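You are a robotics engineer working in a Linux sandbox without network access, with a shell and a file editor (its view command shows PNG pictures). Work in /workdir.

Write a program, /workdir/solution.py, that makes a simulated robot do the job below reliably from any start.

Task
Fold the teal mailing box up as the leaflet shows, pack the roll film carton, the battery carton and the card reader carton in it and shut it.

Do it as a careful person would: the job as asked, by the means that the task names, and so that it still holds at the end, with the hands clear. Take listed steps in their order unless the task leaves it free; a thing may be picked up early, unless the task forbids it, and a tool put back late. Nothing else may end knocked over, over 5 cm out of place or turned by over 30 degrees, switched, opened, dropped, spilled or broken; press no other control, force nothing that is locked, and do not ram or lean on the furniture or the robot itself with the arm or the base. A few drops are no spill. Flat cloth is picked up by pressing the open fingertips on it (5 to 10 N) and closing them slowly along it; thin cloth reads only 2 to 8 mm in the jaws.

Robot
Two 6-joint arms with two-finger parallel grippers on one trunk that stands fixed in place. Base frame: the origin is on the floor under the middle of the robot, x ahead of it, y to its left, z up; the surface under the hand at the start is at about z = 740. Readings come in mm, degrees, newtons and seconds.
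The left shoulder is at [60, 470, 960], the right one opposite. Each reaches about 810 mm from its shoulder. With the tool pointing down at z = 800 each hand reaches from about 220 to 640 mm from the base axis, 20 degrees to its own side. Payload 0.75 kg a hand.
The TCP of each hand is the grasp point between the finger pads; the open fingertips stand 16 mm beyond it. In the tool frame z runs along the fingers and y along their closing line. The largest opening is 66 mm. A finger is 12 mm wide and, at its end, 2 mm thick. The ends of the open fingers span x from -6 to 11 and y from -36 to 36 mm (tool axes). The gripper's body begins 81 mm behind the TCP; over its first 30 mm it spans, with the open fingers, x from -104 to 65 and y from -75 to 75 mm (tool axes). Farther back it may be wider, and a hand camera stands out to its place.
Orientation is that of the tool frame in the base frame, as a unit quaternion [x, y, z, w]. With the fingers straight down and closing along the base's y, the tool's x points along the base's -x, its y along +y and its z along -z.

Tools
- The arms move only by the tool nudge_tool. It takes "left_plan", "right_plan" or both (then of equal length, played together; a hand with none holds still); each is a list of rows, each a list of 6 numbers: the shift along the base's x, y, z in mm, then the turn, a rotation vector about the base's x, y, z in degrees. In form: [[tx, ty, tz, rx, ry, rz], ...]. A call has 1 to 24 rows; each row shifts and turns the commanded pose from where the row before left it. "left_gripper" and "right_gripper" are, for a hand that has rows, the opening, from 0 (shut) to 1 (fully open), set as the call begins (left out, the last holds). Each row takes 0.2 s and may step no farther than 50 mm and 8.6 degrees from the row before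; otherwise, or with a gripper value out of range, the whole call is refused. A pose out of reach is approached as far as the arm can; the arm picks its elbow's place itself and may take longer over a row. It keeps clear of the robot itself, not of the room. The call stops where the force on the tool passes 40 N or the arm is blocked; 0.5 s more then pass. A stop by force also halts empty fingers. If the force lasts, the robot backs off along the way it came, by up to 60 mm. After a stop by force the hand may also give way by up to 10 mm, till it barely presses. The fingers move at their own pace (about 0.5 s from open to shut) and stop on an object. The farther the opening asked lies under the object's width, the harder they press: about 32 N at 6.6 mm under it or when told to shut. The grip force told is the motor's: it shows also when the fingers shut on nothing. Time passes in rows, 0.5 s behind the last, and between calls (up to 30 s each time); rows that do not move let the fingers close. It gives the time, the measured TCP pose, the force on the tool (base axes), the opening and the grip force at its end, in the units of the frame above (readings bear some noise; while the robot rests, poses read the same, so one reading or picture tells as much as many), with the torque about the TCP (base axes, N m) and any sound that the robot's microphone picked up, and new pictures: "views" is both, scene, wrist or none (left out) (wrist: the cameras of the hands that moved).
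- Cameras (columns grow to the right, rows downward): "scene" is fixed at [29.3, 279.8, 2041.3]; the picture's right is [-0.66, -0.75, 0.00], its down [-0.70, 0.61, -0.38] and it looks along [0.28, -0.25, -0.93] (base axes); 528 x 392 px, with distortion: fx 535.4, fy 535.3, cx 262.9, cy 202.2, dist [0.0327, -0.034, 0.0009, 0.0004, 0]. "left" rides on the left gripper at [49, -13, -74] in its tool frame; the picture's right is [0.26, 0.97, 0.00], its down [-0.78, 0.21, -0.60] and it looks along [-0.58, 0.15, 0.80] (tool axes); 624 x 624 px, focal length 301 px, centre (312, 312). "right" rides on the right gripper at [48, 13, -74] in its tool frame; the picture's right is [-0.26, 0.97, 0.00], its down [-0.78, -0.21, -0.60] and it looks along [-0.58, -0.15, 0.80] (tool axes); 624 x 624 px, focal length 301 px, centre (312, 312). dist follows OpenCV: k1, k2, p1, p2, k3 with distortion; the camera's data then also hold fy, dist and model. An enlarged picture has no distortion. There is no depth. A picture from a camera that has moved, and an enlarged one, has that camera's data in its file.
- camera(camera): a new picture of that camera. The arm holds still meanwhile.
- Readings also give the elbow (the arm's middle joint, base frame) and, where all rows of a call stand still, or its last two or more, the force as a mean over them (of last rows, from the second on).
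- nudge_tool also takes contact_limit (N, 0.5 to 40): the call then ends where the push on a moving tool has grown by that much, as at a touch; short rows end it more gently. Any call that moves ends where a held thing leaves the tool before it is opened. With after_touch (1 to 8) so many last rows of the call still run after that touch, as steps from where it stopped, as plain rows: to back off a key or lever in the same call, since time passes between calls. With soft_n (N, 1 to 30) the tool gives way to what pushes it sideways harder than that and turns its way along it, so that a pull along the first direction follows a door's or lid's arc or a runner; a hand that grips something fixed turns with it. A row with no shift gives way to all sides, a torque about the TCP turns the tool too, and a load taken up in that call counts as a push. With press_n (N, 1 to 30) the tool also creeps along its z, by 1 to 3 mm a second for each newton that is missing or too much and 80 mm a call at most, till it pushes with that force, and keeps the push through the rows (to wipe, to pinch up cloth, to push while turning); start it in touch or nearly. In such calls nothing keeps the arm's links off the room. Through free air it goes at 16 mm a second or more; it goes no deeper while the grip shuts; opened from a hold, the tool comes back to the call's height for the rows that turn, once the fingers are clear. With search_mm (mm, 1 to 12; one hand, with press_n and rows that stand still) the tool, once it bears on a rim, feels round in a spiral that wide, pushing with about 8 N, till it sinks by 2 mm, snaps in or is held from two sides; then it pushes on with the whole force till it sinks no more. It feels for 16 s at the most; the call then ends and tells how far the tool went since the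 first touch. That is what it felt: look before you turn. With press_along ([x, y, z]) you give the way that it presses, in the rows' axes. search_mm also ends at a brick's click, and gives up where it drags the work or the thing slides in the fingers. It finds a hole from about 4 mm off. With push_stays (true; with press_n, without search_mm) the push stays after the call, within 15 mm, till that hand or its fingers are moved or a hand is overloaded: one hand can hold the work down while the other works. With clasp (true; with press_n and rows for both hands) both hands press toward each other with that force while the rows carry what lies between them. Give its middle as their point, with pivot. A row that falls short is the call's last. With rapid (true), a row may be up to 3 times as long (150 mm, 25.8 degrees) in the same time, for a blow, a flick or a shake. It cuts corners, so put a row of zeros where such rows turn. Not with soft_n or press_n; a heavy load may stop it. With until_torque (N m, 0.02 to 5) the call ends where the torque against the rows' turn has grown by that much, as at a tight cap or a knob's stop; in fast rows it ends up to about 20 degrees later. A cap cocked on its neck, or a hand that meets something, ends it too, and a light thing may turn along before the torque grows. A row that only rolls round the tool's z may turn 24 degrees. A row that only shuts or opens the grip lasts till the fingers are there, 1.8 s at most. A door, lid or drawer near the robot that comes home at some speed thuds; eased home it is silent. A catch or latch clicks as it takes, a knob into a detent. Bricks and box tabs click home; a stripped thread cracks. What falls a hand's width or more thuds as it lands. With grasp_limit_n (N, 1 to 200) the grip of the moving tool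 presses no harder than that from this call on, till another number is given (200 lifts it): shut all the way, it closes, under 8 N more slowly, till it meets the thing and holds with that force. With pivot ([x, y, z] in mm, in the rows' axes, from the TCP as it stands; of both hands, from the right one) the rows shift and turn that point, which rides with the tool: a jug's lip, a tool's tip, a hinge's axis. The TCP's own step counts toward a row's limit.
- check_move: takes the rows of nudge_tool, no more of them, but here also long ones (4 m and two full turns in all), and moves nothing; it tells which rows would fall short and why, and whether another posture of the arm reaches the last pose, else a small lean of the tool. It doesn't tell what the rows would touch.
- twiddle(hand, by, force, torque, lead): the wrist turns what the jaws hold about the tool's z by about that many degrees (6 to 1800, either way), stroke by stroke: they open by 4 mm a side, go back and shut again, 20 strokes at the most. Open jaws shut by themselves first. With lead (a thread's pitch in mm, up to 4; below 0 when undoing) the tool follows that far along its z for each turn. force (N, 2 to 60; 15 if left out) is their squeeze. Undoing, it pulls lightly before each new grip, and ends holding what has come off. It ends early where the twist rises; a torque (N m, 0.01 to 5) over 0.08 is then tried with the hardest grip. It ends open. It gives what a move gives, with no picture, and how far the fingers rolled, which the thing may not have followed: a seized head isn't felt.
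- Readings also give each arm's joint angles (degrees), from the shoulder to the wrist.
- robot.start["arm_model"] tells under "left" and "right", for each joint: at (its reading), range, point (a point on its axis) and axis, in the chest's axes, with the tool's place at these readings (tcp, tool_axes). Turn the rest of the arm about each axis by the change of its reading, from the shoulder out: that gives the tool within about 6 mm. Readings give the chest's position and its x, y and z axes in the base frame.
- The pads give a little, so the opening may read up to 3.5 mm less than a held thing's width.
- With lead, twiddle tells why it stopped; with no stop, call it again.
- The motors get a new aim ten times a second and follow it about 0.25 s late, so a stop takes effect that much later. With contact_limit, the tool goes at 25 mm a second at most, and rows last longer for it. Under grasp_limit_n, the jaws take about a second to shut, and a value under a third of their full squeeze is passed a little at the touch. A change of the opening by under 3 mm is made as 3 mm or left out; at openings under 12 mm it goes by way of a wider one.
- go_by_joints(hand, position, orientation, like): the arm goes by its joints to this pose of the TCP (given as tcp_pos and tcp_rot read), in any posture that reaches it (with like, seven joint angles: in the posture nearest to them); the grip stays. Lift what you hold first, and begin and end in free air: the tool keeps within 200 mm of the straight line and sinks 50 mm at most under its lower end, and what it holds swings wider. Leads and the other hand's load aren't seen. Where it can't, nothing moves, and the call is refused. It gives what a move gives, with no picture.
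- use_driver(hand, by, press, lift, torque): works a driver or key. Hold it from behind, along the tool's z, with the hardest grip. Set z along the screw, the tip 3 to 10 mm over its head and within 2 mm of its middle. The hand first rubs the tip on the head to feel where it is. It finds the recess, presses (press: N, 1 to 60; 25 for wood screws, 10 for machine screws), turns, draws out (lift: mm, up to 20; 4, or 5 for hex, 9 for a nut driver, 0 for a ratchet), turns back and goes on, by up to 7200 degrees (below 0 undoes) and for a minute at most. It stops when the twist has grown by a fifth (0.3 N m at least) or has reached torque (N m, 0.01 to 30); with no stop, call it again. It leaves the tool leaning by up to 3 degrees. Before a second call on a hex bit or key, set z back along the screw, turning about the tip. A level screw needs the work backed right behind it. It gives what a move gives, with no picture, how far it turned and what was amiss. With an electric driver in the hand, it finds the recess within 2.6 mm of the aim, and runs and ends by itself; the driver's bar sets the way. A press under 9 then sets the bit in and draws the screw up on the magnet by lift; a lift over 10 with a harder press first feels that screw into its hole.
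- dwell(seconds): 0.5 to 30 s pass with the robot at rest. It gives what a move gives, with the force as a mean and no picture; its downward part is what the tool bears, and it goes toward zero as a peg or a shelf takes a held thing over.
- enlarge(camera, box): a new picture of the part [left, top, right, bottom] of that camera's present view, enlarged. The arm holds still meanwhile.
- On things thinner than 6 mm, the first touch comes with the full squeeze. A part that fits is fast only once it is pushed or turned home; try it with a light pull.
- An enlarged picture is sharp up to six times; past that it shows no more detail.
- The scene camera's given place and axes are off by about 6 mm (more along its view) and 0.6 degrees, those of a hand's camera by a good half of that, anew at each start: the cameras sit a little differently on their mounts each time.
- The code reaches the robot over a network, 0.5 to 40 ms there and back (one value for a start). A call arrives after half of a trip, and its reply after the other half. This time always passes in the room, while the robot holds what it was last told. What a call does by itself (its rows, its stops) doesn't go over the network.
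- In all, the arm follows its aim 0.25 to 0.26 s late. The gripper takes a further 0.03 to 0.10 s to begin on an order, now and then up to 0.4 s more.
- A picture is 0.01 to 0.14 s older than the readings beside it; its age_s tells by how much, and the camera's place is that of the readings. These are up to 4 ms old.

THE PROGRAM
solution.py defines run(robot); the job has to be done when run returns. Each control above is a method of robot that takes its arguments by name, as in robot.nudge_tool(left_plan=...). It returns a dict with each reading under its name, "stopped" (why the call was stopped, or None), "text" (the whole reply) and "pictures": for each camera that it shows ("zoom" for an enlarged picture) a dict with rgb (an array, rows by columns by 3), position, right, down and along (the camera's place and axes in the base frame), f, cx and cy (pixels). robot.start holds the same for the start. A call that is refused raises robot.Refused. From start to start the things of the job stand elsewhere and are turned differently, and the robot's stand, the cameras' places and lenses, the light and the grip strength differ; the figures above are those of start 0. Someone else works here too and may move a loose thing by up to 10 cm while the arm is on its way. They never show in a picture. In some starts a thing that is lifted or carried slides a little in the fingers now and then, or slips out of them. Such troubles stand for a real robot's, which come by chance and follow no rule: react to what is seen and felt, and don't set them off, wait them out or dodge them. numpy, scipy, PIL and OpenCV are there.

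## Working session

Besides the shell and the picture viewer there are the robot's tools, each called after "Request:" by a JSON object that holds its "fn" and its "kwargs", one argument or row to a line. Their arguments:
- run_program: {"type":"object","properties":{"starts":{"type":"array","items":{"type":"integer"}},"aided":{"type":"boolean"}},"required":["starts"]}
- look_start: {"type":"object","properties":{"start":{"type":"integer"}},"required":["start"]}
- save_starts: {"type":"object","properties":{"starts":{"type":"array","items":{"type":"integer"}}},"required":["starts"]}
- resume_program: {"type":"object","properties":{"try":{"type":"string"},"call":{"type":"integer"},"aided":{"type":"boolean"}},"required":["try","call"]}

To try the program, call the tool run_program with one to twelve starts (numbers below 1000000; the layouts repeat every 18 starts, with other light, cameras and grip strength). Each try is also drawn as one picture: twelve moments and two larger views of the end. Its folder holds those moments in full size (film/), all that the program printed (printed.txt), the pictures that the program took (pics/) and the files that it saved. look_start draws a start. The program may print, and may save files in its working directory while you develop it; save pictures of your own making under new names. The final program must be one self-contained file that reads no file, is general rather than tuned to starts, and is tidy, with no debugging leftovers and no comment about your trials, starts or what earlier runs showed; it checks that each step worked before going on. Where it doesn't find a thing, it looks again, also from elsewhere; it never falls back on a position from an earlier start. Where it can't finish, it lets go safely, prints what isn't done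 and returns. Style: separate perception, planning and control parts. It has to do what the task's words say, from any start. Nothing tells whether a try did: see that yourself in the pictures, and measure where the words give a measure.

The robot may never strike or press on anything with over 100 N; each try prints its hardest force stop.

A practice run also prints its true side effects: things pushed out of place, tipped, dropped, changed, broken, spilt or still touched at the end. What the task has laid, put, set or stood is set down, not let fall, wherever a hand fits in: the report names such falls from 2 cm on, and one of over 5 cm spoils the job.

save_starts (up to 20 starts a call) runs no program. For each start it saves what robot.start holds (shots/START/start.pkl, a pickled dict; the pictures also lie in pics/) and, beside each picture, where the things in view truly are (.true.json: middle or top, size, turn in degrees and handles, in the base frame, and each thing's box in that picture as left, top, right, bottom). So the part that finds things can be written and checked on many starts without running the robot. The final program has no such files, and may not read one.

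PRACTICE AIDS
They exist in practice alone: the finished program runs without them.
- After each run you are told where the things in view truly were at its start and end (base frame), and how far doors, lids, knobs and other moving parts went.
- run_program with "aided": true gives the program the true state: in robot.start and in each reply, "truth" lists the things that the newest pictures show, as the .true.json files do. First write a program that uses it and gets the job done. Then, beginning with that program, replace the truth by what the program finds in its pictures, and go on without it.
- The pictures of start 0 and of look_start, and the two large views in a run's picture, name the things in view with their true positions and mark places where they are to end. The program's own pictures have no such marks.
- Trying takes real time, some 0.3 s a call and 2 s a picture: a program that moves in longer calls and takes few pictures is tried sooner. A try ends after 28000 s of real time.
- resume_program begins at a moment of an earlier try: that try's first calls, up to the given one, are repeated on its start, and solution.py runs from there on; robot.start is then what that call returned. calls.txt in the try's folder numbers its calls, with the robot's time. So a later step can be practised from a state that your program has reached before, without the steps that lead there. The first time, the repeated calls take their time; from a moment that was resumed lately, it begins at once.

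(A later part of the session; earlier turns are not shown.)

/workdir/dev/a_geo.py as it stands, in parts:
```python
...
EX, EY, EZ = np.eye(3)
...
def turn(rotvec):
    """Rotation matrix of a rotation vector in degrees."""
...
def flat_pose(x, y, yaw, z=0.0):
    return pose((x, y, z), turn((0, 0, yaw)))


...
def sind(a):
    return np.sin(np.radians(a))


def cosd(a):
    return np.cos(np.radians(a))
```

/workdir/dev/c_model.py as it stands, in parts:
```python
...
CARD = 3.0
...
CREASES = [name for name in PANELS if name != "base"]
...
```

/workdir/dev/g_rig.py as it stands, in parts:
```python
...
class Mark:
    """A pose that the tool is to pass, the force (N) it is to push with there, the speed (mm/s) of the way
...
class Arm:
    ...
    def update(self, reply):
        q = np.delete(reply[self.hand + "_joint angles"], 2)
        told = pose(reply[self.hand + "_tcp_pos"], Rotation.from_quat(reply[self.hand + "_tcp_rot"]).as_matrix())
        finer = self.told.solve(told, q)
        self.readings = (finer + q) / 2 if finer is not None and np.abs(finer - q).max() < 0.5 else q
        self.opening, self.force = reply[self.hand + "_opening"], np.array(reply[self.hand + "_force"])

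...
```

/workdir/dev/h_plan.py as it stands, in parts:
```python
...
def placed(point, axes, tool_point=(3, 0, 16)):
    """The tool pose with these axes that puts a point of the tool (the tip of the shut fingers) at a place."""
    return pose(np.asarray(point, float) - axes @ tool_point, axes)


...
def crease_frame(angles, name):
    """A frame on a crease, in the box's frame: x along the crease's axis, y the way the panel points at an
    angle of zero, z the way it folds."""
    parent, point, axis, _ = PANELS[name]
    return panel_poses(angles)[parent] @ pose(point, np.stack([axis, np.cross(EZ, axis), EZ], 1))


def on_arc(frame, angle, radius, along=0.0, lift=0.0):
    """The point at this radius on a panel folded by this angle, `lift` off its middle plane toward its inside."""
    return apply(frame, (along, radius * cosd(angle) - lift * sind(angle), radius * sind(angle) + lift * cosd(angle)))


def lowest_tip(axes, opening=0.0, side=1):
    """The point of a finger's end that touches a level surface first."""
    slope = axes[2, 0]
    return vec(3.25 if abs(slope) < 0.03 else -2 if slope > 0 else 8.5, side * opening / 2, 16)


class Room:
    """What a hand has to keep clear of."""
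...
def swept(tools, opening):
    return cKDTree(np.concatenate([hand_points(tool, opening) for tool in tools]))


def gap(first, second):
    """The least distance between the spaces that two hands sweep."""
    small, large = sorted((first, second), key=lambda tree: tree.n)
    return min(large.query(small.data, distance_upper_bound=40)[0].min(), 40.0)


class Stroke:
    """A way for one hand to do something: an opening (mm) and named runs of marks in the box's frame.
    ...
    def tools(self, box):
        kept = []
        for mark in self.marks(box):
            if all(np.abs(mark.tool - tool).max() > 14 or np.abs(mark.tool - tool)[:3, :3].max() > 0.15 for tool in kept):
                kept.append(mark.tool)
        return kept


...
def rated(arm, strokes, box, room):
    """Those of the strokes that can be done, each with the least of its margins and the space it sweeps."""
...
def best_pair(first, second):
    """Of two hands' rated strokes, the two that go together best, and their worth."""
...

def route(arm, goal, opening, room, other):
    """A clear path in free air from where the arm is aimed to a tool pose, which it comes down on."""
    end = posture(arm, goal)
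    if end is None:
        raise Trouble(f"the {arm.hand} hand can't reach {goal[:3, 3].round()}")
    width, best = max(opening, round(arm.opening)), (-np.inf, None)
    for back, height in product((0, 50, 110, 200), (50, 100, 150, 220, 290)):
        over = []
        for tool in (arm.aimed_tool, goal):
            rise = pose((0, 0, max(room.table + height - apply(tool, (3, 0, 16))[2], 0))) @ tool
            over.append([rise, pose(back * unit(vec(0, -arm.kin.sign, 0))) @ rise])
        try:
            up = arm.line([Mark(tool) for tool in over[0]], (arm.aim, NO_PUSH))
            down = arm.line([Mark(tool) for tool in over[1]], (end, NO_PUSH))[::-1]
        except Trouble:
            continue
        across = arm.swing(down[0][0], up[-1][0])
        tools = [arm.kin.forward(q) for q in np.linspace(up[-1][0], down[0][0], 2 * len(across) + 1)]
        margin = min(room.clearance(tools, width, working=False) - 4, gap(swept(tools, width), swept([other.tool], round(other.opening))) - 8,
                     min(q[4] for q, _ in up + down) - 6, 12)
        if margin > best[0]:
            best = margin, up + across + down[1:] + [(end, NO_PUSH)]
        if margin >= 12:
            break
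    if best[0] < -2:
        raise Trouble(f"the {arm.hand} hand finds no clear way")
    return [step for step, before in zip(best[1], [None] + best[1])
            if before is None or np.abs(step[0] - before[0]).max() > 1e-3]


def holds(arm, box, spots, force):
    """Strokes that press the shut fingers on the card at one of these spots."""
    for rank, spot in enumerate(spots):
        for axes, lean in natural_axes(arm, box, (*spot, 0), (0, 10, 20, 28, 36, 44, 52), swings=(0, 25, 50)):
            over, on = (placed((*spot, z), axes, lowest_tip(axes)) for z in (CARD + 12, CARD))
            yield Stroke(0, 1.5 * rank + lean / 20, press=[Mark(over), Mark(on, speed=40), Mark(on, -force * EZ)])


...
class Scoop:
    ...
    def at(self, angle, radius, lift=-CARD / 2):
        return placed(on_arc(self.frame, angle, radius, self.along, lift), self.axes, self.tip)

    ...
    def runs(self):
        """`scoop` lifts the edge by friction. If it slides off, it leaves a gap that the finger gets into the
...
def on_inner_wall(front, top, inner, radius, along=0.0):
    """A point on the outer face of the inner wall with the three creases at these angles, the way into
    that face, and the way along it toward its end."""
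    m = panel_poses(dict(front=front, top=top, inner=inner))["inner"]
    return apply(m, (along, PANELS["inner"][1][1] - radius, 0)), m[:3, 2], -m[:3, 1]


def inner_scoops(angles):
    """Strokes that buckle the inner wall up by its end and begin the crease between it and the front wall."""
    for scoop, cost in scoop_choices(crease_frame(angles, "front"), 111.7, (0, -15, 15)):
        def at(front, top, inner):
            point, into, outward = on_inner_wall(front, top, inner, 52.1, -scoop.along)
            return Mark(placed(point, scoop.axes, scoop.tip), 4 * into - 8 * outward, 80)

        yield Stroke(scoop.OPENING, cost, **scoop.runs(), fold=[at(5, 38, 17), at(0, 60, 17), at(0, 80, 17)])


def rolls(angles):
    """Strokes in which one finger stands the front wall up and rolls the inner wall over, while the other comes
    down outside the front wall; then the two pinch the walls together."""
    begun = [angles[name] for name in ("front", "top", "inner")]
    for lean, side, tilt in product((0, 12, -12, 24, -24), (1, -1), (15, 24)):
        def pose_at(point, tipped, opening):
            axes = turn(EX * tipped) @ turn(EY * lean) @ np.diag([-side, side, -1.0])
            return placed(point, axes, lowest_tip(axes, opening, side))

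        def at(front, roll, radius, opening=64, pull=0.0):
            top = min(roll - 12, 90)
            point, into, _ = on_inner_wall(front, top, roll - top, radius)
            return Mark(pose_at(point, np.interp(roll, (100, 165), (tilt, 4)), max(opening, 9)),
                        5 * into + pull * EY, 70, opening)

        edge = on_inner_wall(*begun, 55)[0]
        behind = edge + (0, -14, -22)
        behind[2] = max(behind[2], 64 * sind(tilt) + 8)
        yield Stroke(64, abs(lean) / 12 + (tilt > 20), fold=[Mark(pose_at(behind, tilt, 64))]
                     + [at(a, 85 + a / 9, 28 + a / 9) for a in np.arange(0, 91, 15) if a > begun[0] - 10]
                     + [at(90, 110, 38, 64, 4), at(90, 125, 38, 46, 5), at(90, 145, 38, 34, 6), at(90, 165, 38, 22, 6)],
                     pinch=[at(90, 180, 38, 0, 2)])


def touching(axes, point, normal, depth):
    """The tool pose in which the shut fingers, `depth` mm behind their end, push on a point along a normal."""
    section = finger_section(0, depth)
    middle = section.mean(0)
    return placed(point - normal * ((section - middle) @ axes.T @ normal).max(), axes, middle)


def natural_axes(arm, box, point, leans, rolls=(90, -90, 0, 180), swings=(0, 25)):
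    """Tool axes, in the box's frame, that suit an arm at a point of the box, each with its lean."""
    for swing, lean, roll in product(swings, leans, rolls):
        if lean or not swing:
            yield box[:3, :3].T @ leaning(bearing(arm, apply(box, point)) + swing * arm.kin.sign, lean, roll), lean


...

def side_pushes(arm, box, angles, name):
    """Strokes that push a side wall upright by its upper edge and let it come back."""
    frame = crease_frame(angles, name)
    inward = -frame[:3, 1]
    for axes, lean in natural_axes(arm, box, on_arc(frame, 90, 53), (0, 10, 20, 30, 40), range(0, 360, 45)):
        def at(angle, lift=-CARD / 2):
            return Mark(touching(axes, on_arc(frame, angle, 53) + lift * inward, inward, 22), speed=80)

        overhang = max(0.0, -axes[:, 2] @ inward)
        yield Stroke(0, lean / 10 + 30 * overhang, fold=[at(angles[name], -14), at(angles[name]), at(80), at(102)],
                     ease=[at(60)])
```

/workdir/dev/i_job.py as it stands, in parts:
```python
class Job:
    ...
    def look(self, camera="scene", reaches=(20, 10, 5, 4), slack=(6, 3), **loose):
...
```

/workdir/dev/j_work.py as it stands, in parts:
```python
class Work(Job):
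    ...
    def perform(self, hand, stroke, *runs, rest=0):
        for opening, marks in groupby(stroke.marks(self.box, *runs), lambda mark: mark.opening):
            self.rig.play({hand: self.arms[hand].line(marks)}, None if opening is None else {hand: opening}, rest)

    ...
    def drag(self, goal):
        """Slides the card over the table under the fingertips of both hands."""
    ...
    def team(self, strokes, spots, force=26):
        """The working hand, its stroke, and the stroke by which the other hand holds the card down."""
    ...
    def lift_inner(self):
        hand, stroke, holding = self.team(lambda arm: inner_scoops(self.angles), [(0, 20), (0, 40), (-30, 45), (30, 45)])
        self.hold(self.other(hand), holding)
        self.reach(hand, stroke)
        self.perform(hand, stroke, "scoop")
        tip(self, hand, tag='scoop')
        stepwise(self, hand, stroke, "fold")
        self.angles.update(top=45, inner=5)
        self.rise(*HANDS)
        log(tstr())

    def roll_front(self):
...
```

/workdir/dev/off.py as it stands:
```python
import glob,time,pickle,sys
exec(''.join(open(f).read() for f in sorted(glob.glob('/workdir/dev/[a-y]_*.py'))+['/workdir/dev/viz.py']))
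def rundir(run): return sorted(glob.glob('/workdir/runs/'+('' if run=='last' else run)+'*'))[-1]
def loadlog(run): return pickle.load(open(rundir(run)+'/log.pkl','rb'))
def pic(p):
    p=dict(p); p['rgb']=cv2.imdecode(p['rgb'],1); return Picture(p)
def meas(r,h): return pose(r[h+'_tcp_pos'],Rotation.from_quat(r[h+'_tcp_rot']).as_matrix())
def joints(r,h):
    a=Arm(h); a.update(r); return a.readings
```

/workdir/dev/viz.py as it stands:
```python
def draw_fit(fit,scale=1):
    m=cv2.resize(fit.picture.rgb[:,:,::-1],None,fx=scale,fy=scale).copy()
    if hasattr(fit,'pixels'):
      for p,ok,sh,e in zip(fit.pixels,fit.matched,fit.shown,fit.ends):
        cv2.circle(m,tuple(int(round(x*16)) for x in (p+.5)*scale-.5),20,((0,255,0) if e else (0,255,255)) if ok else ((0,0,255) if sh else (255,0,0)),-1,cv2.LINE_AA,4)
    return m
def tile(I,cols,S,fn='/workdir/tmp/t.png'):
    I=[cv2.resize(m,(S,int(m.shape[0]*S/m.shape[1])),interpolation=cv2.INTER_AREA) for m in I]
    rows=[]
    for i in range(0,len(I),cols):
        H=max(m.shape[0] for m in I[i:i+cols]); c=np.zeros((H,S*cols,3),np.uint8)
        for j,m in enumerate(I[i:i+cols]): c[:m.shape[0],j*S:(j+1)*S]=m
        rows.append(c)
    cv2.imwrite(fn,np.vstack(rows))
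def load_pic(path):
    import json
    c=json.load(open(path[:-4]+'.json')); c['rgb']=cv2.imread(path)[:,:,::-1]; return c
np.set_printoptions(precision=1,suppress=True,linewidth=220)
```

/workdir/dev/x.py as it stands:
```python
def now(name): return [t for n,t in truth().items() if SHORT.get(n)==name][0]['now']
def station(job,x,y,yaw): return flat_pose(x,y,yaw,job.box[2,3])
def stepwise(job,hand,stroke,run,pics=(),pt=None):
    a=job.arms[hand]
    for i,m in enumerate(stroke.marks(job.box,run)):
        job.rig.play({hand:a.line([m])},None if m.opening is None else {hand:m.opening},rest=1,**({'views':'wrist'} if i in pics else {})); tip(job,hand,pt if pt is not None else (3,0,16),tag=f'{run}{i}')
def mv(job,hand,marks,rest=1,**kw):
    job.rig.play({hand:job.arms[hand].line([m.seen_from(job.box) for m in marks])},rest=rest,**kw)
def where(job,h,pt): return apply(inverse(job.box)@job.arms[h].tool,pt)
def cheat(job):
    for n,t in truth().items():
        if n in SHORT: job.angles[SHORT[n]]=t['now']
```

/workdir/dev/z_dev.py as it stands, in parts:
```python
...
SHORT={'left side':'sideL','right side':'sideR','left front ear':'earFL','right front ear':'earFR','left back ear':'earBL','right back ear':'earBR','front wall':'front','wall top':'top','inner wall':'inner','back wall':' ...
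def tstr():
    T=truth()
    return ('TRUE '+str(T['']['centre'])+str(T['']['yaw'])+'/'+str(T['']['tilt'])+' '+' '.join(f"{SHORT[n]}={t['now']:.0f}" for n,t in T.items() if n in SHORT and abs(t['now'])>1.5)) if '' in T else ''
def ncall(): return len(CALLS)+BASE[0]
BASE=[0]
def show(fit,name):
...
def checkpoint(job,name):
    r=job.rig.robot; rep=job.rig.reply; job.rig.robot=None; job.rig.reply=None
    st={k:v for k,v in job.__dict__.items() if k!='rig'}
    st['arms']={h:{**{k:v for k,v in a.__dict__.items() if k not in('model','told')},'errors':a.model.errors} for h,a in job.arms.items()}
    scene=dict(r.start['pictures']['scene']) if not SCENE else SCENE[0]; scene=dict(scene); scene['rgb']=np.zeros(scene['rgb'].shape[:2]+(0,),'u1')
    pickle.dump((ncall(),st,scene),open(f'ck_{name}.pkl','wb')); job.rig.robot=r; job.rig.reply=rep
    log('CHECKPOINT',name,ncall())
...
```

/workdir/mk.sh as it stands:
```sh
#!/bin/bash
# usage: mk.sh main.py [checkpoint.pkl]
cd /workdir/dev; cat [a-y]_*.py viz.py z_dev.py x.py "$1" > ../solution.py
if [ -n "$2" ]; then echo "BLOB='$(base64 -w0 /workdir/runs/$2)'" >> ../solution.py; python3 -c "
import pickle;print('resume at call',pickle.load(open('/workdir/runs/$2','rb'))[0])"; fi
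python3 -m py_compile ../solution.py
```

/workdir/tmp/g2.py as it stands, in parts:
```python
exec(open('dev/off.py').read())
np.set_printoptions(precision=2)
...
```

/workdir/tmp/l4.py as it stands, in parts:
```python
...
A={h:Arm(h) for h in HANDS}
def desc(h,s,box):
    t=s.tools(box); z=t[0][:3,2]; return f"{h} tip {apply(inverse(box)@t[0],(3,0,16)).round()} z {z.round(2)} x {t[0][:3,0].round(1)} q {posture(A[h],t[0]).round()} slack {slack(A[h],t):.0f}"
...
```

Request:
{"fn": "resume_program", "kwargs": {
  "try": "018_start5",
  "call": 132,
  "aided": true
}}

```text
start 5: the program ran to its end; ended at 420 s after 48 calls; force stops 0; side effects: none; picture: runs/022_start5/film.png
truly, at the start (base frame, mm): teal mailing box middle [352.0, 77.0, 741.0], turned -2.0 degrees; roll film carton middle [536.0, -252.0, 762.0], turned 82.0 degrees; teal mailing box inside top [352.0, 79.0, 743.0], turned -2.0 degrees; battery carton middle [453.0, -230.0, 759.0], turned 73.0 degrees; card reader carton middle [369.0, -217.0, 758.0], turned 81.0 degrees; teal mailing box front wall middle [348.0, -21.0, 741.0], turned to -0.0 degrees (shut 90.0, open 0.0); teal mailing box wall top middle [347.0, -51.0, 741.0], turned to -0.0 degrees (shut 90.0, open 0.0); teal mailing box left side middle [239.0, 82.0, 741.0], turned to -0.0 degrees (shut 90.0, open 0.0); teal mailing box right side middle [465.0, 73.0, 741.0], turned to -0.0 degrees (shut 90.0, open 0.0); teal mailing box back wall middle [356.0, 176.0, 741.0], turned to -0.0 degrees (shut 90.0, open 0.0); teal mailing box inner wall middle [345.0, -80.0, 741.0], turned to -0.0 degrees (shut 90.0, open 0.0); teal mailing box left front ear middle [235.0, -15.0, 741.0], turned to -0.0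 degrees (shut 90.0, open 0.0); teal mailing box right front ear middle [461.0, -25.0, 741.0], turned to -0.0 degrees (shut 90.0, open 0.0); teal mailing box left back ear middle [243.0, 180.0, 741.0], turned to 0.0 degrees (shut 90.0, open 0.0); teal mailing box right back ear middle [469.0, 170.0, 741.0], turned to 0.0 degrees (shut 90.0, open 0.0); mail order leaflet middle [633.0, 101.0, 873.0], turned -103.0 degrees
truly, at the end (base frame, mm): teal mailing box middle [307.0, 110.0, 741.0], turned -8.0 degrees; roll film carton middle [536.0, -252.0, 762.0], turned 82.0 degrees; teal mailing box inside top [307.0, 111.0, 743.0], turned -8.0 degrees; battery carton middle [453.0, -230.0, 759.0], turned 73.0 degrees; card reader carton middle [369.0, -217.0, 758.0], turned 81.0 degrees; teal mailing box right back ear middle [386.0, 176.0, 776.0], turned to 73.5 degrees (shut 90.0, open 0.0); teal mailing box right front ear middle [366.0, 24.0, 776.0], turned to 72.4 degrees (shut 90.0, open 0.0); teal mailing box left front ear middle [227.0, 42.0, 776.0], turned to 71.7 degrees (shut 90.0, open 0.0); teal mailing box left back ear middle [248.0, 196.0, 776.0], turned to 71.2 degrees (shut 90.0, open 0.0); teal mailing box front wall middle [294.0, 12.0, 742.0], turned to 0.3 degrees (shut 90.0, open 0.0); teal mailing box back wall middle [320.0, 207.0, 742.0], turned to 0.0 degrees (shut 90.0, open 0.0); teal mailing box wall top middle [290.0, -17.0, 743.0], turned to 12.8 degrees (shut 90.0, open 0.0); teal mailing box right side middle [402.0, 96.0, 766.0], turned to 69.0 degrees (shut 90.0, open 0.0); teal mailing box inner wall middle [286.0, -46.0, 750.0], turned to 1.6 degrees (shut 90.0, open 0.0); teal mailing box left side middle [212.0, 123.0, 766.0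], turned to 68.7 degrees (shut 90.0, open 0.0); teal mailing box lid middle [333.0, 299.0, 742.0], turned to -0.1 degrees (shut 90.0, open 0.0)
truly, parts that move: teal mailing box front wall turns from 90 (shut) to 0 (open) degrees: -0 at the start, -0.7 to 14.4 on the way, 0.3 at the end; teal mailing box wall top turns from 90 (shut) to 0 (open) degrees: -0 at the start, -0 to 70.1 on the way, 12.8 at the end; teal mailing box left side turns from 90 (shut) to 0 (open) degrees: -0 at the start, -0 to 68.9 on the way, 68.7 at the end; teal mailing box right side turns from 90 (shut) to 0 (open) degrees: -0 at the start, -0 to 69.5 on the way, 69 at the end; teal mailing box back wall turns from 90 (shut) to 0 (open) degrees: -0 at the start, -0 to 0.2 on the way, 0 at the end; teal mailing box inner wall turns from 90 (shut) to 0 (open) degrees: -0 at the start, -0.5 to 17.1 on the way, 1.6 at the end; teal mailing box left front ear turns from 90 (shut) to 0 (open) degrees: -0 at the start, -0 to 72.2 on the way, 71.7 at the end; teal mailing box right front ear turns from 90 (shut) to 0 (open) degrees: -0 at the start, -0 to 73.1 on the way, 72.4 at the end
```

```bash
cd /workdir && cut -c1-250 runs/022_start5/log.txt
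```

```text
team right 15.0
#134 hold left tip [ 0.4 15.1  4.8] err [ 1.  -0.2  0. ] F [ 1.  -1.1 22. ] o 0.0 TRUE [316.0, 167.0, 741.0]0.0/0 earBR=74 earBL=72 sideR=70 sideL=69 earFR=73 earFL=72
#136 scoop right tip [   1.7 -141.    56.2] err [-3.7  1.9 -4.1] F [-0.9 -6.9 -5. ] o 57.0 TRUE [316.0, 167.0, 741.0]0.0/0 inner=12 top=13 front=14 earBR=74 earBL=72 sideR=70 sideL=69 earFR=73 earFL=72
#137 fold0 right tip [   1.8 -128.    58.8] err [-3.6  1.3 -2.7] F [ -6.7 -18.1   4.1] o 56.8 TRUE [316.0, 167.0, 741.0]0.0/0 inner=17 top=40 front=2 earBR=74 earBL=72 earFR=73 earFL=72 sideR=70 sideL=69
#138 fold1 right tip [   2.4 -115.2   57.2] err [-3.  -1.4 -6.9] F [ -6.  -17.3   2.1] o 56.4 TRUE [316.0, 167.0, 741.0]0.0/0 inner=15 top=50 front=7 earBR=74 earFR=73 earFL=72 earBL=72 sideR=70 sideL=69
#139 fold2 right tip [  2.4 -98.   55.7] err [ -3.   -4.4 -10.7] F [ -6.6 -19.1   3.5] o 56.4 TRUE [316.0, 167.0, 741.0]0.0/0 inner=14 top=70 front=7 earFR=73 earFL=72 earBR=74 earBL=72 sideR=70 sideL=69
TRUE [316.0, 206.0, 742.0]1.0/0 earFR=73 earFL=72 sideR=70 sideL=69 earBR=74 earBL=71 inner=4 top=32
lags {'left': array([-1.9,  3.5, -0. ]), 'right': array([ 1.4,  0.8, -0. ])}
lags {'left': array([-1.9,  3.3, -0. ]), 'right': array([ 1.5,  0.7, -0. ])}
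lags {'left': array([-1.8,  3.4, -0. ]), 'right': array([ 1.5,  0.8, -0. ])}
#150 fit scene share 0.85 n 297 box [314.5 149.  739.5] -7.6 top=32 inner=4 sideL=69 earFL=72 earBL=72 sideR=69 earFR=73 earBR=74 TRUE [311.0, 145.0, 742.0]-8.0/0 earBR=74 top=12 earBL=71 earFL=72 earFR=72 sideR=69 sideL=69
lags {'left': array([-0.6,  3.5, -0. ]), 'right': array([ 0.7,  1.8, -0. ])}
lags {'left': array([-0.7,  3.2,  0. ]), 'right': array([ 0.7,  1.6, -0. ])}
lags {'left': array([-0.6,  3. , -0. ]), 'right': array([ 0.7,  1.5, -0. ])}
#161 fit scene share 0.82 n 281 box [310.3 113.4 739.5] -7.5 top=32 inner=4 sideL=69 earFL=72 earBL=72 sideR=69 earFR=73 earBR=74 TRUE [307.0, 110.0, 742.0]-8.0/0 top=13 earBR=74 inner=2 earBL=71 earFR=72 earFL=72 sideR=69 sideL=69
CHECKPOINT lifted 161
team right 10.9
#163 hold left tip [ 0.9 38.1  7.4] err [1.1 1.5 0.1] F [-1.5  0.5 25.9] o 0.0 TRUE [307.0, 110.0, 741.0]-8.0/0 earBR=74 earBL=71 top=13 earFR=72 earFL=72 inner=2 sideR=69 sideL=69
#165 fold0 right tip [   0.7 -228.9   15.6] err [ 0.5  0.7 -0.7] F [0.3 0.7 4. ] o 64.4 TRUE [307.0, 110.0, 741.0]-8.0/0 earBR=74 inner=2 earBL=71 sideR=69 top=13 sideL=69 earFR=72 earFL=72
#166 fold1 right tip [  -1.4 -156.6   30.1] err [-1.6  4.7  2.8] F [ -4.7 -10.4   2. ] o 64.4 TRUE [307.0, 110.0, 741.0]-8.0/0 inner=2 top=13 earBR=74 earBL=71 sideR=69 earFR=72 earFL=72 sideL=69
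#167 fold2 right tip [  -2.  -146.    44.1] err [-2.2  3.2  1.2] F [-0.5 -1.6 -6.9] o 64.4 TRUE [307.0, 110.0, 741.0]-8.0/0 inner=2 top=13 earBR=74 earBL=71 earFL=72 earFR=72 sideR=69 sideL=69
#168 fold3 right tip [  -2.2 -130.9   53.9] err [-2.4  2.1 -0.5] F [ -3.6 -11.4   2.1] o 64.4 TRUE [307.0, 110.0, 741.0]-8.0/0 inner=2 top=13 earBR=74 earBL=71 earFR=72 earFL=72 sideR=69 sideL=69
#169 fold4 right tip [  -2.3 -112.6   58.6] err [-2.5  1.5 -2.1] F [ -4.3 -12.6   1.4] o 64.4 TRUE [307.0, 110.0, 741.0]-8.0/0 top=13 earBR=74 inner=2 earBL=71 earFL=72 earFR=72 sideR=69 sideL=69
#170 fold5 right tip [ -2.5 -94.1  56.7] err [-2.7  0.1 -4.6] F [ -4.3 -11.6   0.7] o 64.4 TRUE [307.0, 110.0, 741.0]-8.0/0 earBR=74 top=13 earBL=71 earFL=72 earFR=72 inner=2 sideR=69 sideL=69
#171 fold6 right tip [ -2.3 -76.9  49.4] err [-2.6 -2.1 -6.6] F [ -3.6 -13.7   1.2] o 64.4 TRUE [307.0, 110.0, 741.0]-8.0/0 earBR=74 earFR=72 earFL=72 top=13 earBL=71 inner=2 sideR=69 sideL=69
#172 fold7 right tip [ -1.6 -61.4  38.1] err [-1.9 -3.5 -7.2] F [ -3.9 -13.8   1.5] o 64.4 TRUE [307.0, 110.0, 741.0]-8.0/0 earFR=72 earFL=72 earBR=74 earBL=71 top=13 inner=2 sideR=69 sideL=69
#173 fold8 right tip [ -2.  -62.   29.7] err [-2.2 -2.2 -5.9] F [ -3.7 -13.6   2.4] o 64.4 TRUE [307.0, 110.0, 741.0]-8.0/0 earFR=72 earFL=72 earBR=74 top=13 earBL=71 inner=2 sideR=69 sideL=69
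#174 fold9 right tip [ -2.4 -56.6  24.9] err [-2.6 -1.1 -4.8] F [ -4.5 -15.    2.3] o 46.4 TRUE [307.0, 110.0, 741.0]-8.0/0 earFL=72 earFR=72 earBR=74 top=13 earBL=71 inner=2 sideR=69 sideL=69
#175 fold10 right tip [ -1.4 -59.5  18.9] err [-1.7 -0.7 -3.2] F [ -4.5 -15.    2.7] o 34.4 TRUE [307.0, 110.0, 741.0]-8.0/0 earFR=72 earFL=72 top=13 earBR=74 earBL=71 inner=2 sideR=69 sideL=69
#176 fold11 right tip [ -1.7 -64.5  16.6] err [-1.9  0.1 -0.9] F [ -5.8 -16.8   1.8] o 22.4 TRUE [307.0, 110.0, 741.0]-8.0/0 top=13 earFR=72 earFL=72 earBR=74 earBL=71 inner=2 sideR=69 sideL=69
#177 pinch0 right tip [  1.5 -70.4  13.3] err [ 1.2 -2.5 -3. ] F [ 4.5 18.3 -4.4] o 0.0 TRUE [307.0, 110.0, 741.0]-8.0/0 top=13 earFR=72 earBR=74 earFL=72 earBL=71 inner=2 sideR=69 sideL=69
TRUE [307.0, 110.0, 741.0]-8.0/0 earBR=74 earFR=72 earFL=72 earBL=71 top=13 sideR=69 inner=2 sideL=69
#180 fit scene share 0.88 n 299 box [310.5 113.5 739.5] -7.4 top=13 sideL=69 earFL=72 earBL=72 sideR=69 earFR=72 earBR=74 TRUE [307.0, 110.0, 741.0]-8.0/0 earBR=74 earFR=72 earFL=72 earBL=71 top=13 sideR=69 inner=2 sideL=69
CHECKPOINT rolled 180
real s 135
```

```bash
cd /workdir && python3 - <<'E'
p='dev/h_plan.py'; s=open(p).read()
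s=s.replace('''        yield Stroke(scoop.OPENING, cost, **scoop.runs(), fold=[at(5, 38, 17), at(0, 60, 17), at(0, 80, 17)])''','''        yield Stroke(scoop.OPENING, cost, **scoop.runs(), fold=[at(5, 38, 17), at(0, 60, 17), at(0, 80, 17), at(0, 105, 17)],
                     ease=[Mark(placed((-scoop.along, y, z), scoop.axes, scoop.tip)) for y, z in ((-135, 58), (-178, 62))])''')
open(p,'w').write(s)
p='dev/j_work.py'; s=open(p).read()
s=s.replace('''        stepwise(self, hand, stroke, "fold")
        self.angles.update(top=45, inner=5)''','''        stepwise(self, hand, stroke, "fold")
        self.perform(hand, stroke, "ease")
        self.angles.update(top=45, inner=5)''')
open(p,'w').write(s)
p='dev/z_dev.py'; s=open(p).read()
s=s.replace('''for n,t in T.items() if n in SHORT and abs(t['now'])>1.5)) if''','''for n,t in sorted(T.items()) if n in SHORT and abs(t['now'])>1.5 and (not ONLY or SHORT[n] in ONLY))) if''').replace("BASE=[0]","BASE=[0]; ONLY=[]")
open(p,'w').write(s)
E
cat > dev/m1.py <<'E'
def main(job):
    ONLY.extend(['front','top','inner','sideL','earFL'])
    job.lift_inner(); cheat(job); job.look(); job.drag(station(job,310,110,-8)); cheat(job); checkpoint(job,'lifted')
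    job.roll_front(); cheat(job); job.look(); checkpoint(job,'rolled')
E
./mk.sh m1.py 018_start5/ck_ears.pkl
```

```text
resume at call 132
```

Request:
{"fn": "resume_program", "kwargs": {
  "try": "018_start5",
  "call": 132,
  "aided": true
}}

```text
start 5: the program ran to its end; ended at 399 s after 30 calls; force stops 1, the hardest at 40 N; side effects: order box is still touched; order box inner is still touched; picture: runs/023_start5/film.png
truly, at the start (base frame, mm): teal mailing box middle [352.0, 77.0, 741.0], turned -2.0 degrees; roll film carton middle [536.0, -252.0, 762.0], turned 82.0 degrees; teal mailing box inside top [352.0, 79.0, 743.0], turned -2.0 degrees; battery carton middle [453.0, -230.0, 759.0], turned 73.0 degrees; card reader carton middle [369.0, -217.0, 758.0], turned 81.0 degrees; teal mailing box front wall middle [348.0, -21.0, 741.0], turned to -0.0 degrees (shut 90.0, open 0.0); teal mailing box wall top middle [347.0, -51.0, 741.0], turned to -0.0 degrees (shut 90.0, open 0.0); teal mailing box left side middle [239.0, 82.0, 741.0], turned to -0.0 degrees (shut 90.0, open 0.0); teal mailing box right side middle [465.0, 73.0, 741.0], turned to -0.0 degrees (shut 90.0, open 0.0); teal mailing box back wall middle [356.0, 176.0, 741.0], turned to -0.0 degrees (shut 90.0, open 0.0); teal mailing box inner wall middle [345.0, -80.0, 741.0], turned to -0.0 degrees (shut 90.0, open 0.0); teal mailing box left front ear middle [235.0, -15.0, 741.0], turned to -0.0 degrees (shut 90.0, open 0.0); teal mailing box right front ear middle [461.0, -25.0, 741.0], turned to -0.0 degrees (shut 90.0, open 0.0); teal mailing box left back ear middle [243.0, 180.0, 741.0], turned to 0.0 degrees (shut 90.0, open 0.0); teal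 mailing box right back ear middle [469.0, 170.0, 741.0], turned to 0.0 degrees (shut 90.0, open 0.0); mail order leaflet middle [633.0, 101.0, 873.0], turned -103.0 degrees
truly, at the end (base frame, mm): teal mailing box middle [307.0, 110.0, 741.0], turned -6.0 degrees; roll film carton middle [536.0, -252.0, 762.0], turned 82.0 degrees; teal mailing box inside top [307.0, 112.0, 743.0], turned -6.0 degrees; battery carton middle [453.0, -230.0, 759.0], turned 73.0 degrees; card reader carton middle [369.0, -217.0, 758.0], turned 81.0 degrees; teal mailing box wall top middle [301.0, 49.0, 795.0], turned to 66.1 degrees (shut 90.0, open 0.0); teal mailing box inner wall middle [304.0, 78.0, 799.0], turned to 9.4 degrees (shut 90.0, open 0.0); teal mailing box front wall middle [300.0, 42.0, 768.0], turned to 97.1 degrees (shut 90.0, open 0.0); teal mailing box back wall middle [317.0, 208.0, 742.0], turned to 0.2 degrees (shut 90.0, open 0.0); teal mailing box right back ear middle [379.0, 180.0, 773.0], turned to 73.7 degrees (shut 90.0, open 0.0); teal mailing box left back ear middle [250.0, 194.0, 773.0], turned to 71.3 degrees (shut 90.0, open 0.0); teal mailing box right front ear middle [375.0, 57.0, 771.0], turned to 138.6 degrees (shut 90.0, open 0.0); teal mailing box left front ear middle [230.0, 71.0, 771.0], turned to 137.6 degrees (shut 90.0, open 0.0); teal mailing box right side middle [398.0, 101.0, 768.0], turned to 78.1 degrees (shut 90.0, open 0.0); teal mailing box left side middle [216.0, 119.0, 768.0], turned to 78.5 degrees (shut 90.0, open 0.0); teal mailing box lid middle [326.0, 300.0, 742.0], turned to -0.2 degrees (shut 90.0, open 0.0)
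truly, parts that move: teal mailing box front wall turns from 90 (shut) to 0 (open) degrees: -0 at the start, -0 to 97.2 on the way, 97.1 at the end; teal mailing box wall top turns from 90 (shut) to 0 (open) degrees: -0 at the start, -0 to 72.9 on the way, 66.1 at the end; teal mailing box left side turns from 90 (shut) to 0 (open) degrees: -0 at the start, -0 to 78.9 on the way, 78.5 at the end; teal mailing box right side turns from 90 (shut) to 0 (open) degrees: -0 at the start, -0 to 78.3 on the way, 78.1 at the end; teal mailing box back wall turns from 90 (shut) to 0 (open) degrees: -0 at the start, -0 to 0.2 on the way, 0.2 at the end; teal mailing box inner wall turns from 90 (shut) to 0 (open) degrees: -0 at the start, -0 to 14 on the way, 9.4 at the end; teal mailing box left front ear turns from 90 (shut) to 0 (open) degrees: -0 at the start, -0 to 137.6 on the way, 137.6 at the end; teal mailing box right front ear turns from 90 (shut) to 0 (open) degrees: -0 at the start, -0 to 139 on the way, 138.6 at the end
TROUBLE a move was cut short: stopped in row 2 (right hand): the force on the tool passed its limit at 40 N (the readings are from after the stop); the commanded pose is now the measured one
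```

```bash
cd /workdir && cut -c1-250 runs/023_start5/log.txt
```

```text
team right 10.5
#134 hold left tip [-0.1 34.8  4.4] err [ 0.4 -0.5 -0.3] F [ 1.5 -1.2 25.5] o 0.0 TRUE [316.0, 167.0, 741.0]0.0/0 earFL=72 sideL=69
#137 scoop right tip [   2.1 -141.3   58.3] err [-2.9  1.8 -3.1] F [ 0.5 -5.8 -5.5] o 56.8 TRUE [316.0, 167.0, 741.0]0.0/0 front=16 inner=11 earFL=72 sideL=69 top=12
#138 fold0 right tip [   3.7 -130.2   60.2] err [-1.2 -0.7 -2.5] F [ -5.1 -19.1   4.2] o 57.2 TRUE [316.0, 167.0, 741.0]0.0/0 front=20 inner=14 earFL=72 sideL=69 top=17
#139 fold1 right tip [   3.5 -116.6   58.7] err [-1.5 -2.6 -6.5] F [ -3.3 -17.4   3.7] o 56.6 TRUE [316.0, 167.0, 741.0]0.0/0 front=23 inner=14 earFL=72 sideL=69 top=26
#140 fold2 right tip [  1.7 -98.4  56.1] err [ -3.3  -4.5 -11.4] F [ -4.1 -17.4   2. ] o 56.4 TRUE [316.0, 167.0, 741.0]0.0/0 front=34 inner=11 earFL=72 sideL=69 top=27
#141 fold3 right tip [  4.4 -78.5  45.5] err [ -0.6  -9.  -15. ] F [ -4.1 -19.7   2.6] o 56.4 TRUE [316.0, 167.0, 741.0]0.0/0 front=52 inner=4 earFL=72 sideL=69 top=18
TRUE [316.0, 167.0, 741.0]0.0/0 front=22 earFL=72 sideL=69 top=11
#144 fit scene share 0.89 n 310 box [319.  171.1 739.4] 0.8 front=22 top=11 sideL=69 earFL=73 earBL=72 sideR=70 earFR=73 earBR=74 TRUE [316.0, 167.0, 741.0]0.0/0 front=22 earFL=72 sideL=69 top=11
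lags {'left': array([-1. ,  1.7, -0. ]), 'right': array([ 0.1,  1.7, -0. ])}
#151 fit scene share 0.91 n 291 box [309.1 112.2 739.5] -5.6 front=21 top=11 sideL=69 earFL=73 earBL=72 sideR=69 earFR=73 earBR=74 TRUE [306.0, 108.0, 742.0]-6.0/0 front=20 earFL=72 sideL=68 top=11
CHECKPOINT lifted 151
team right 10.6
#153 hold left tip [ 2.5 39.   3.1] err [ 2.3 -1.   0.1] F [ 4.  -2.6 25.4] o 0.0 TRUE [306.0, 108.0, 741.0]-6.0/0 front=20 earFL=72 sideL=68 top=11
#155 fold0 right tip [   0.1 -218.2   22. ] err [-0.2  0.8  0.5] F [0.4 1.  3.5] o 64.4 TRUE [306.0, 108.0, 741.0]-6.0/0 front=20 earFL=72 sideL=68 top=11
#156 fold1 right tip [  -0.1 -145.7   47. ] err [-0.3  3.5  4.1] F [ -3.6 -13.1   5.2] o 64.0 TRUE [306.0, 108.0, 741.0]-6.0/0 front=24 inner=12 earFL=72 sideL=68 top=72
#157 fold2 right tip [  -0.2 -131.3   55.7] err [-0.4  1.7  1.3] F [ -4.  -13.2   3.6] o 64.0 TRUE [306.0, 108.0, 741.0]-6.0/0 front=38 inner=11 earFL=72 sideL=68 top=72
#158 fold3 right tip [  -0.3 -113.7   60.1] err [-0.5  0.4 -0.6] F [ -3.7 -13.8   3.3] o 64.0 TRUE [306.0, 108.0, 741.0]-6.0/0 front=53 inner=11 earFL=76 sideL=68 top=73
#159 fold4 right tip [ -0.2 -93.9  61.2] err [-0.5  0.2 -0.1] F [ -3.2 -14.3   4.2] o 64.2 TRUE [306.0, 108.0, 741.0]-6.0/0 front=71 inner=10 earFL=97 sideL=68 top=71
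#160 fold5 right tip [ -0.3 -73.9  56.7] err [-0.5  0.9  0.7] F [ -5.1 -11.9   5.8] o 64.4 TRUE [306.0, 108.0, 741.0]-6.0/0 front=89 inner=10 earFL=123 sideL=73 top=68
#161 fold6 right tip [  1.2 -61.5  53.2] err [ 0.9 -3.6  7.9] F [ -7.  -25.8  17.1] o 61.8 TRUE [306.0, 109.0, 741.0]-6.0/0 front=97 inner=9 earFL=137 sideL=79 top=66
#162 !! stops so far: 1, the hardest at 40 N
#162 !! stopped in row 2 (right hand): the force on the tool passed its limit at 40 N (the readings are from after the stop); the commanded pose is now the measured one
TROUBLE a move was cut short: stopped in row 2 (right hand): the force on the tool passed its limit at 40 N (the readings are from after the stop); the commanded pose is now the measured one
real s 99
```

```bash
cd /workdir && ls runs/023_start5/film; cat > tmp/l8.py <<'E'
exec(open('dev/off.py').read())
for run in ('013','016','018'):
    C=loadlog(run)
    best={}
    for i,(n,kw,r,_) in enumerate(C):
        T={t['name'].replace('teal mailing box ',''):t.get('now') for t in r.get('truth',[])}
        if any((v or 0)>125 for v in T.values()):
            print(run,i,{k:v for k,v in T.items() if v is not None and abs(v)>0.3}, r['left_force'],r['right_force'])
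print(r['truth'][3])
E
python3 tmp/l8.py; python3 - <<'E'
import cv2
m=cv2.imread('/workdir/runs/023_start5/film.png'); print(m.shape)
h=m.shape[0]; cv2.imwrite('/workdir/tmp/t.png',m[int(h*0.55):])
E
```

```text
00_341s.png
01_341s.png
02_360s.png
03_360s.png
04_360s.png
05_360s.png
06_383s.png
07_383s.png
08_383s.png
09_383s.png
10_399s.png
11_399s.png
013 22 {'right side': 136.1, 'wall top': 0.4, 'right front ear': -2.6, 'right back ear': -2.6} [3.8, 0.4, 9.1] [2.5, 5.5, 22.9]
016 7 {'left side': 136.1, 'left front ear': -2.6, 'left back ear': -2.6, 'right side': 68.0, 'right back ear': -1.0, 'wall top': 0.5, 'right front ear': -1.0} [6.5, -1.7, 25.5] [-12.6, -17.6, 6.3]
016 30 {'left front ear': 142.7, 'left side': 56.7, 'right side': 67.9, 'right back ear': -1.0, 'left back ear': -1.0, 'wall top': 0.5, 'right front ear': -1.0} [-1.1, 1.8, 28.8] [-4.9, -14.2, 3.3]
018 3 {'left front ear': 143.2, 'left side': 68.8, 'right side': 68.0, 'right back ear': -1.0, 'left back ear': -1.0, 'wall top': 0.5, 'right front ear': -1.0} [-1.5, 2.1, 24.1] [-5.6, -10.9, 4.8]
018 12 {'left back ear': 141.7, 'wall top': 0.5, 'left side': 66.5, 'left front ear': 72.6, 'right front ear': -1.0, 'right side': 68.0} [-5.0, 5.9, 3.7] [2.6, 1.9, 20.1]
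018 37 {'right front ear': 144.7, 'right side': 62.8, 'left back ear': 71.6, 'left side': 69.0, 'wall top': 0.5, 'right back ear': -1.0, 'left front ear': 72.2} [-0.1, 0.1, 22.9] [-10.2, -14.8, 3.6]
018 44 {'right back ear': 146.4, 'wall top': 0.5, 'right side': 62.2, 'left front ear': 72.2, 'right front ear': 73.1, 'left back ear': 71.6, 'left side': 69.0} [-6.0, 3.6, 5.3] [6.4, 8.6, 19.7]
{'name': 'battery carton', 'centre': [453.0, -230.0, 759.0], 'size': [60.0, 42.0, 22.0], 'yaw': 73.0, 'tilt': 0, 'foot_top_z': [748.0, 770.0]}
(1000, 1280, 3)
```

View /workdir/tmp/t.png

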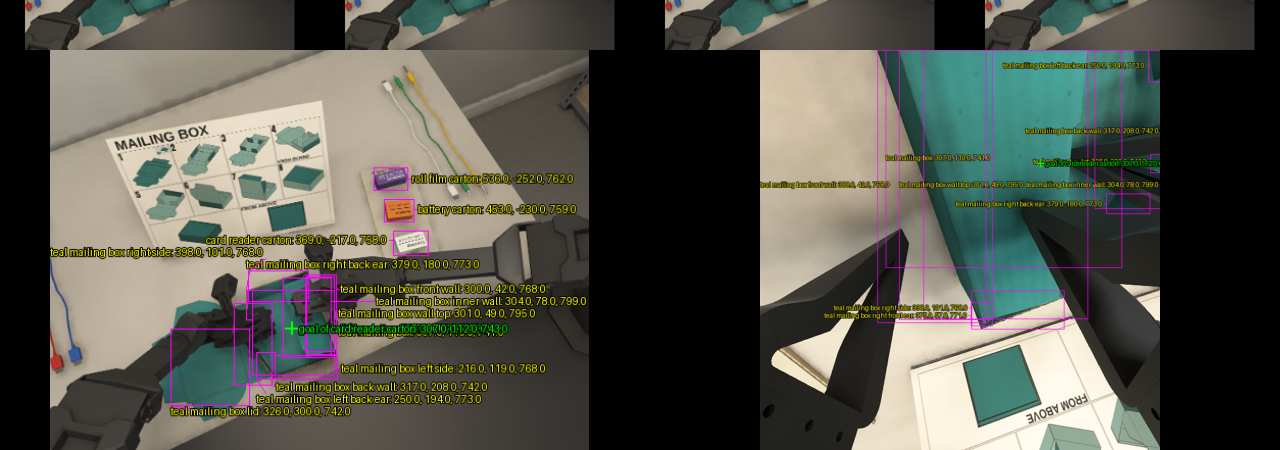

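```bash
cd /workdir
python3 - <<'E'
p='dev/h_plan.py'; s=open(p).read()
i=s.index('def rolls'); j=s.index('def touching')
s=s[:i]+'''def rolls(angles):
    """Strokes in which one finger stands the front wall up and tips the inner wall over the ears (`tip`), and later
    rolls it down while the other finger comes down outside the front wall, till the two pinch the walls together."""
    edge = on_inner_wall(angles["front"], angles["top"], angles["inner"], 55)[0]
    for lean, side, tilt in product((0, 12, -12, 24, -24), (1, -1), (15, 24)):
        def at(y, z, push=(0, 0), opening=64):
            axes = turn(EX * (tilt if opening == 64 else 4 + (tilt - 4) * opening / 64)) @ turn(EY * lean) @ np.diag([-side, side, -1.0])
            return Mark(placed((0, y, z), axes, lowest_tip(axes, max(opening, 9), side)), (0, *push), 70, opening)

        start = at(edge[1] - 14, max(edge[2] - 22, 64 * sind(tilt) + 8))
        arc = [at(-71.5 - 65 * cosd(a), 65 * sind(a), (5 * sind(a), 5 * cosd(a))) for a in range(30, 106, 15)
               if 65 * sind(a) > edge[2] - 30]
        yield Stroke(64, abs(lean) / 12 + (tilt > 20),
                     tip=[start, *arc, at(-42, 68, (6, -3)), at(-30, 69, (6, -4)), at(-38, 65, (2, -7))],
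                     roll=[at(-33, 56, (3, -9)), at(-31, 46, (3, -9)), at(-34, 35, (1, -8), 46), at(-41, 26, (0, -6), 34),
                           at(-52, 19, (0, -4), 22), at(-63, 15, (0, 0), 0)])


'''+s[j:]
i=s.index('def side_pushes')
s=s[:i]+'''def side_pushes(arm, box, angles, name, deepest=102, places=(0,)):
    """Strokes that push a side wall upright by its upper edge and let it come back."""
    frame = crease_frame(angles, name)
    inward = -frame[:3, 1]
    for rank, place in enumerate(places):
        for axes, lean in natural_axes(arm, box, on_arc(frame, 90, 53), (0, 10, 20, 30, 40), range(0, 360, 45), (0, 25, 50)):
            def at(angle, lift=-CARD / 2):
                return Mark(touching(axes, on_arc(frame, angle, 53) + lift * inward + place * EY, inward, 22), speed=80)

            overhang = max(0.0, -axes[:, 2] @ inward)
            yield Stroke(0, 2 * rank + lean / 10 + 30 * overhang,
                         fold=[at(angles[name], -14), at(angles[name]), at(80), at(deepest)], ease=[at(60)])
'''
s=s.replace('''def route(arm''','''def best_team(work, *helps):
    """The rated stroke of one hand that goes best with each of several jobs of the other hand.
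    Gives its worth, the stroke and the other hand's strokes."""
    best = -np.inf,
    for choice in sorted(work, key=lambda choice: choice[1].cost - choice[0]):
        if choice[0] - choice[1].cost <= best[0]:
            break
        pairs = [best_pair([choice], job) for job in helps]
        best = max(best, (min(pair[0] for pair in pairs), choice[1], *(pair[2] for pair in pairs)), key=lambda team: team[0])
    return best


def route(arm''')
open(p,'w').write(s)
E
cat > tmp/l7.py <<'E'
__name__='x'; exec(open('tmp/l4.py').read())
an=dict.fromkeys(CREASES,0); an.update(sideL=69,sideR=69,earFL=72,earFR=72,earBL=72,earBR=72,front=20,top=11)
up=dict(an,front=88,top=68,inner=10,earFL=120,earFR=120)
S=[(0, 20), (0, 40), (-30, 45), (30, 45)]
for b in ((310,110,-6),(330,110,-6),(350,100,-6),(330,100,-20),(330,100,10)):
    t0=time.time()
    box=flat_pose(*b,740); room=Room(box,an); r2=Room(box,up); L=A['left']
    W=rated(A['right'],rolls(an),box,room); H=rated(L,holds(L,box,S,26),box,room)
    P=[rated(L,side_pushes(L,box,up,n,96,(-20,10,40)),box,r2) for n in('sideL','sideR')]
    t=best_team(W,H,*P); print(b,len(W),len(H),[len(p) for p in P],t[0],time.time()-t0)
    if t[0]>-99:
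        print('  ',desc('right',t[1],box))
        for s in t[2:]: print('  ',desc('left',s,box),'gap %.0f'%gap(swept(t[1].tools(box),64),swept(s.tools(box),0)))
E
python3 tmp/l7.py
```

```text
(310, 110, -6) 14 128 [0, 224] -inf 2.9804224967956543
(330, 110, -6) 13 125 [0, 170] -inf 2.4371635913848877
(350, 100, -6) 13 126 [99, 72] -4.463333831863059 2.998584508895874
   right tip [   5. -220.   22.] z [ 0.4  0.2 -0.9] x [-0.9  0.2 -0.4] q [ 59.  27. 119. -56.  19. 120.] slack 9
   left tip [-0. 36. 17.] z [-0.1 -0.5 -0.9] x [-0.1 -0.9  0.5] q [ 37.  31. 112.  50.  33.  77.] slack 23 gap 23
   left tip [-128.   30.   32.] z [ 0.  -0.5 -0.9] x [ 1.   0.1 -0. ] q [ 55.  16. 139.  96.  15. 147.] slack 5 gap 24
   left tip [137.   6.  30.] z [ 0.1 -0.2 -1. ] x [ 0.9 -0.4  0.1] q [  40.   49.   67.    6.   56. -169.] slack 3 gap 16
(330, 100, -20) 10 126 [42, 165] 2.0377091638364213 2.164001226425171
   right tip [  -0. -220.   20.] z [ 0.1  0.2 -1. ] x [ 0.9 -0.3  0. ] q [  61.   24.  119.    6.   22. -104.] slack 12
   left tip [ 1. 36. 18.] z [-0.1 -0.6 -0.8] x [-0.1 -0.8  0.6] q [ 34.  32. 116.  67.  35.  57.] slack 25 gap 32
   left tip [-131.   34.   30.] z [-0.1 -0.2 -1. ] x [-0.4 -0.9  0.2] q [ 56.  16. 130.  17.  29. 110.] slack 19 gap 31
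   left tip [134.  35.  30.] z [ 0.1 -0.2 -1. ] x [-0.5 -0.9  0.1] q [41. 47. 70.  7. 54. 99.] slack 20 gap 40
(330, 100, 10) 8 119 [0, 195] -inf 2.2289435863494873
```

```bash
cd /workdir && python3 - <<'E'
import json,glob,numpy as np
for s in range(18):
    f=glob.glob(f'shots/{s}/pics/*scene*.true.json')
    if not f: print(s,'none'); continue
    T=json.load(open(f[0])); T=T if isinstance(T,list) else T.get('things',T)
    if s==0: print([t for t in T if 'leaflet' in t['name']], [t['name'] for t in T])
    out=[]
    for t in T:
        if 'leaflet' in t['name']:
            c=np.array(t['centre']); y=np.radians(t['yaw']); sz=t['size']; u=np.array([np.cos(y),np.sin(y)]); v=np.array([-u[1],u[0]])
            back=np.sqrt(max((sz[1]/2)**2-(c[2]-740)**2,0))
            out.append(('leaf',[(c[:2]-back*v+k*u*sz[0]/2).round().astype(int).tolist() for k in(-1,1)]))
        if 'board' in t['name']:
            c=np.array(t['centre']); y=np.radians(t['yaw']); sz=t['size']; u=np.array([np.cos(y),np.sin(y)]); v=np.array([-u[1],u[0]])
            P=[(c[:2]+a*u*sz[0]/2+b*v*sz[1]/2).round().astype(int).tolist() for a in(-1,1) for b in(-1,1)]
            out.append(('board',sorted(P,key=lambda p:-p[1])[:2]))
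        if t['name']=='teal mailing box': out.append(('box',t['centre'][:2],t['yaw']))
    print(s,out)
E
```

```text
[] ['teal mailing box', 'roll film carton', 'teal mailing box inside', 'battery carton', 'card reader carton', 'mail order work board', 'white plug', 'green plug', 'yellow plug', 'teal mailing box left front ear', 'teal mailing box front wall', 'teal mailing box wall top', 'teal mailing box inner wall', 'teal mailing box left side', 'teal mailing box right front ear', 'teal mailing box left back ear']
0 [('box', [409.0, 68.0], -37.0), ('board', [[454, -152], [326, -170]])]
1 [('box', [360.0, 111.0], -12.0)]
2 [('box', [366.0, 97.0], -34.0), ('board', [[376, -129], [632, -175]])]
3 [('box', [429.0, -24.0], 10.0), ('board', [[337, -213], [595, -240]])]
4 [('box', [487.0, 131.0], 26.0)]
5 [('box', [352.0, 77.0], -2.0), ('leaf', [[680, 306], [586, -104]])]
6 [('box', [329.0, 103.0], -32.0), ('board', [[335, -127], [592, -168]])]
7 [('box', [304.0, 108.0], -18.0), ('board', [[307, -153], [559, -216]])]
8 [('box', [382.0, 172.0], -18.0), ('board', [[313, -42], [566, -101]])]
9 [('box', [394.0, 89.0], -24.0), ('board', [[254, -189], [513, -212]])]
10 [('box', [398.0, 139.0], 28.0), ('board', [[568, -81], [325, -174]])]
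11 [('box', [389.0, 128.0], 2.0), ('board', [[600, -51], [352, -131]])]
12 [('box', [437.0, 149.0], -8.0), ('board', [[352, -96], [482, -96]])]
13 [('box', [341.0, 126.0], -11.0), ('board', [[288, -91], [548, -95]])]
14 [('box', [398.0, 127.0], 25.0), ('board', [[576, -75], [319, -116]])]
15 [('box', [346.0, 163.0], -180.0), ('board', [[534, -131], [276, -162]])]
16 [('box', [400.0, 106.0], -1.0), ('board', [[336, -95], [596, -104]])]
17 [('box', [329.0, 125.0], 13.0), ('board', [[525, -127], [265, -136]])]
```

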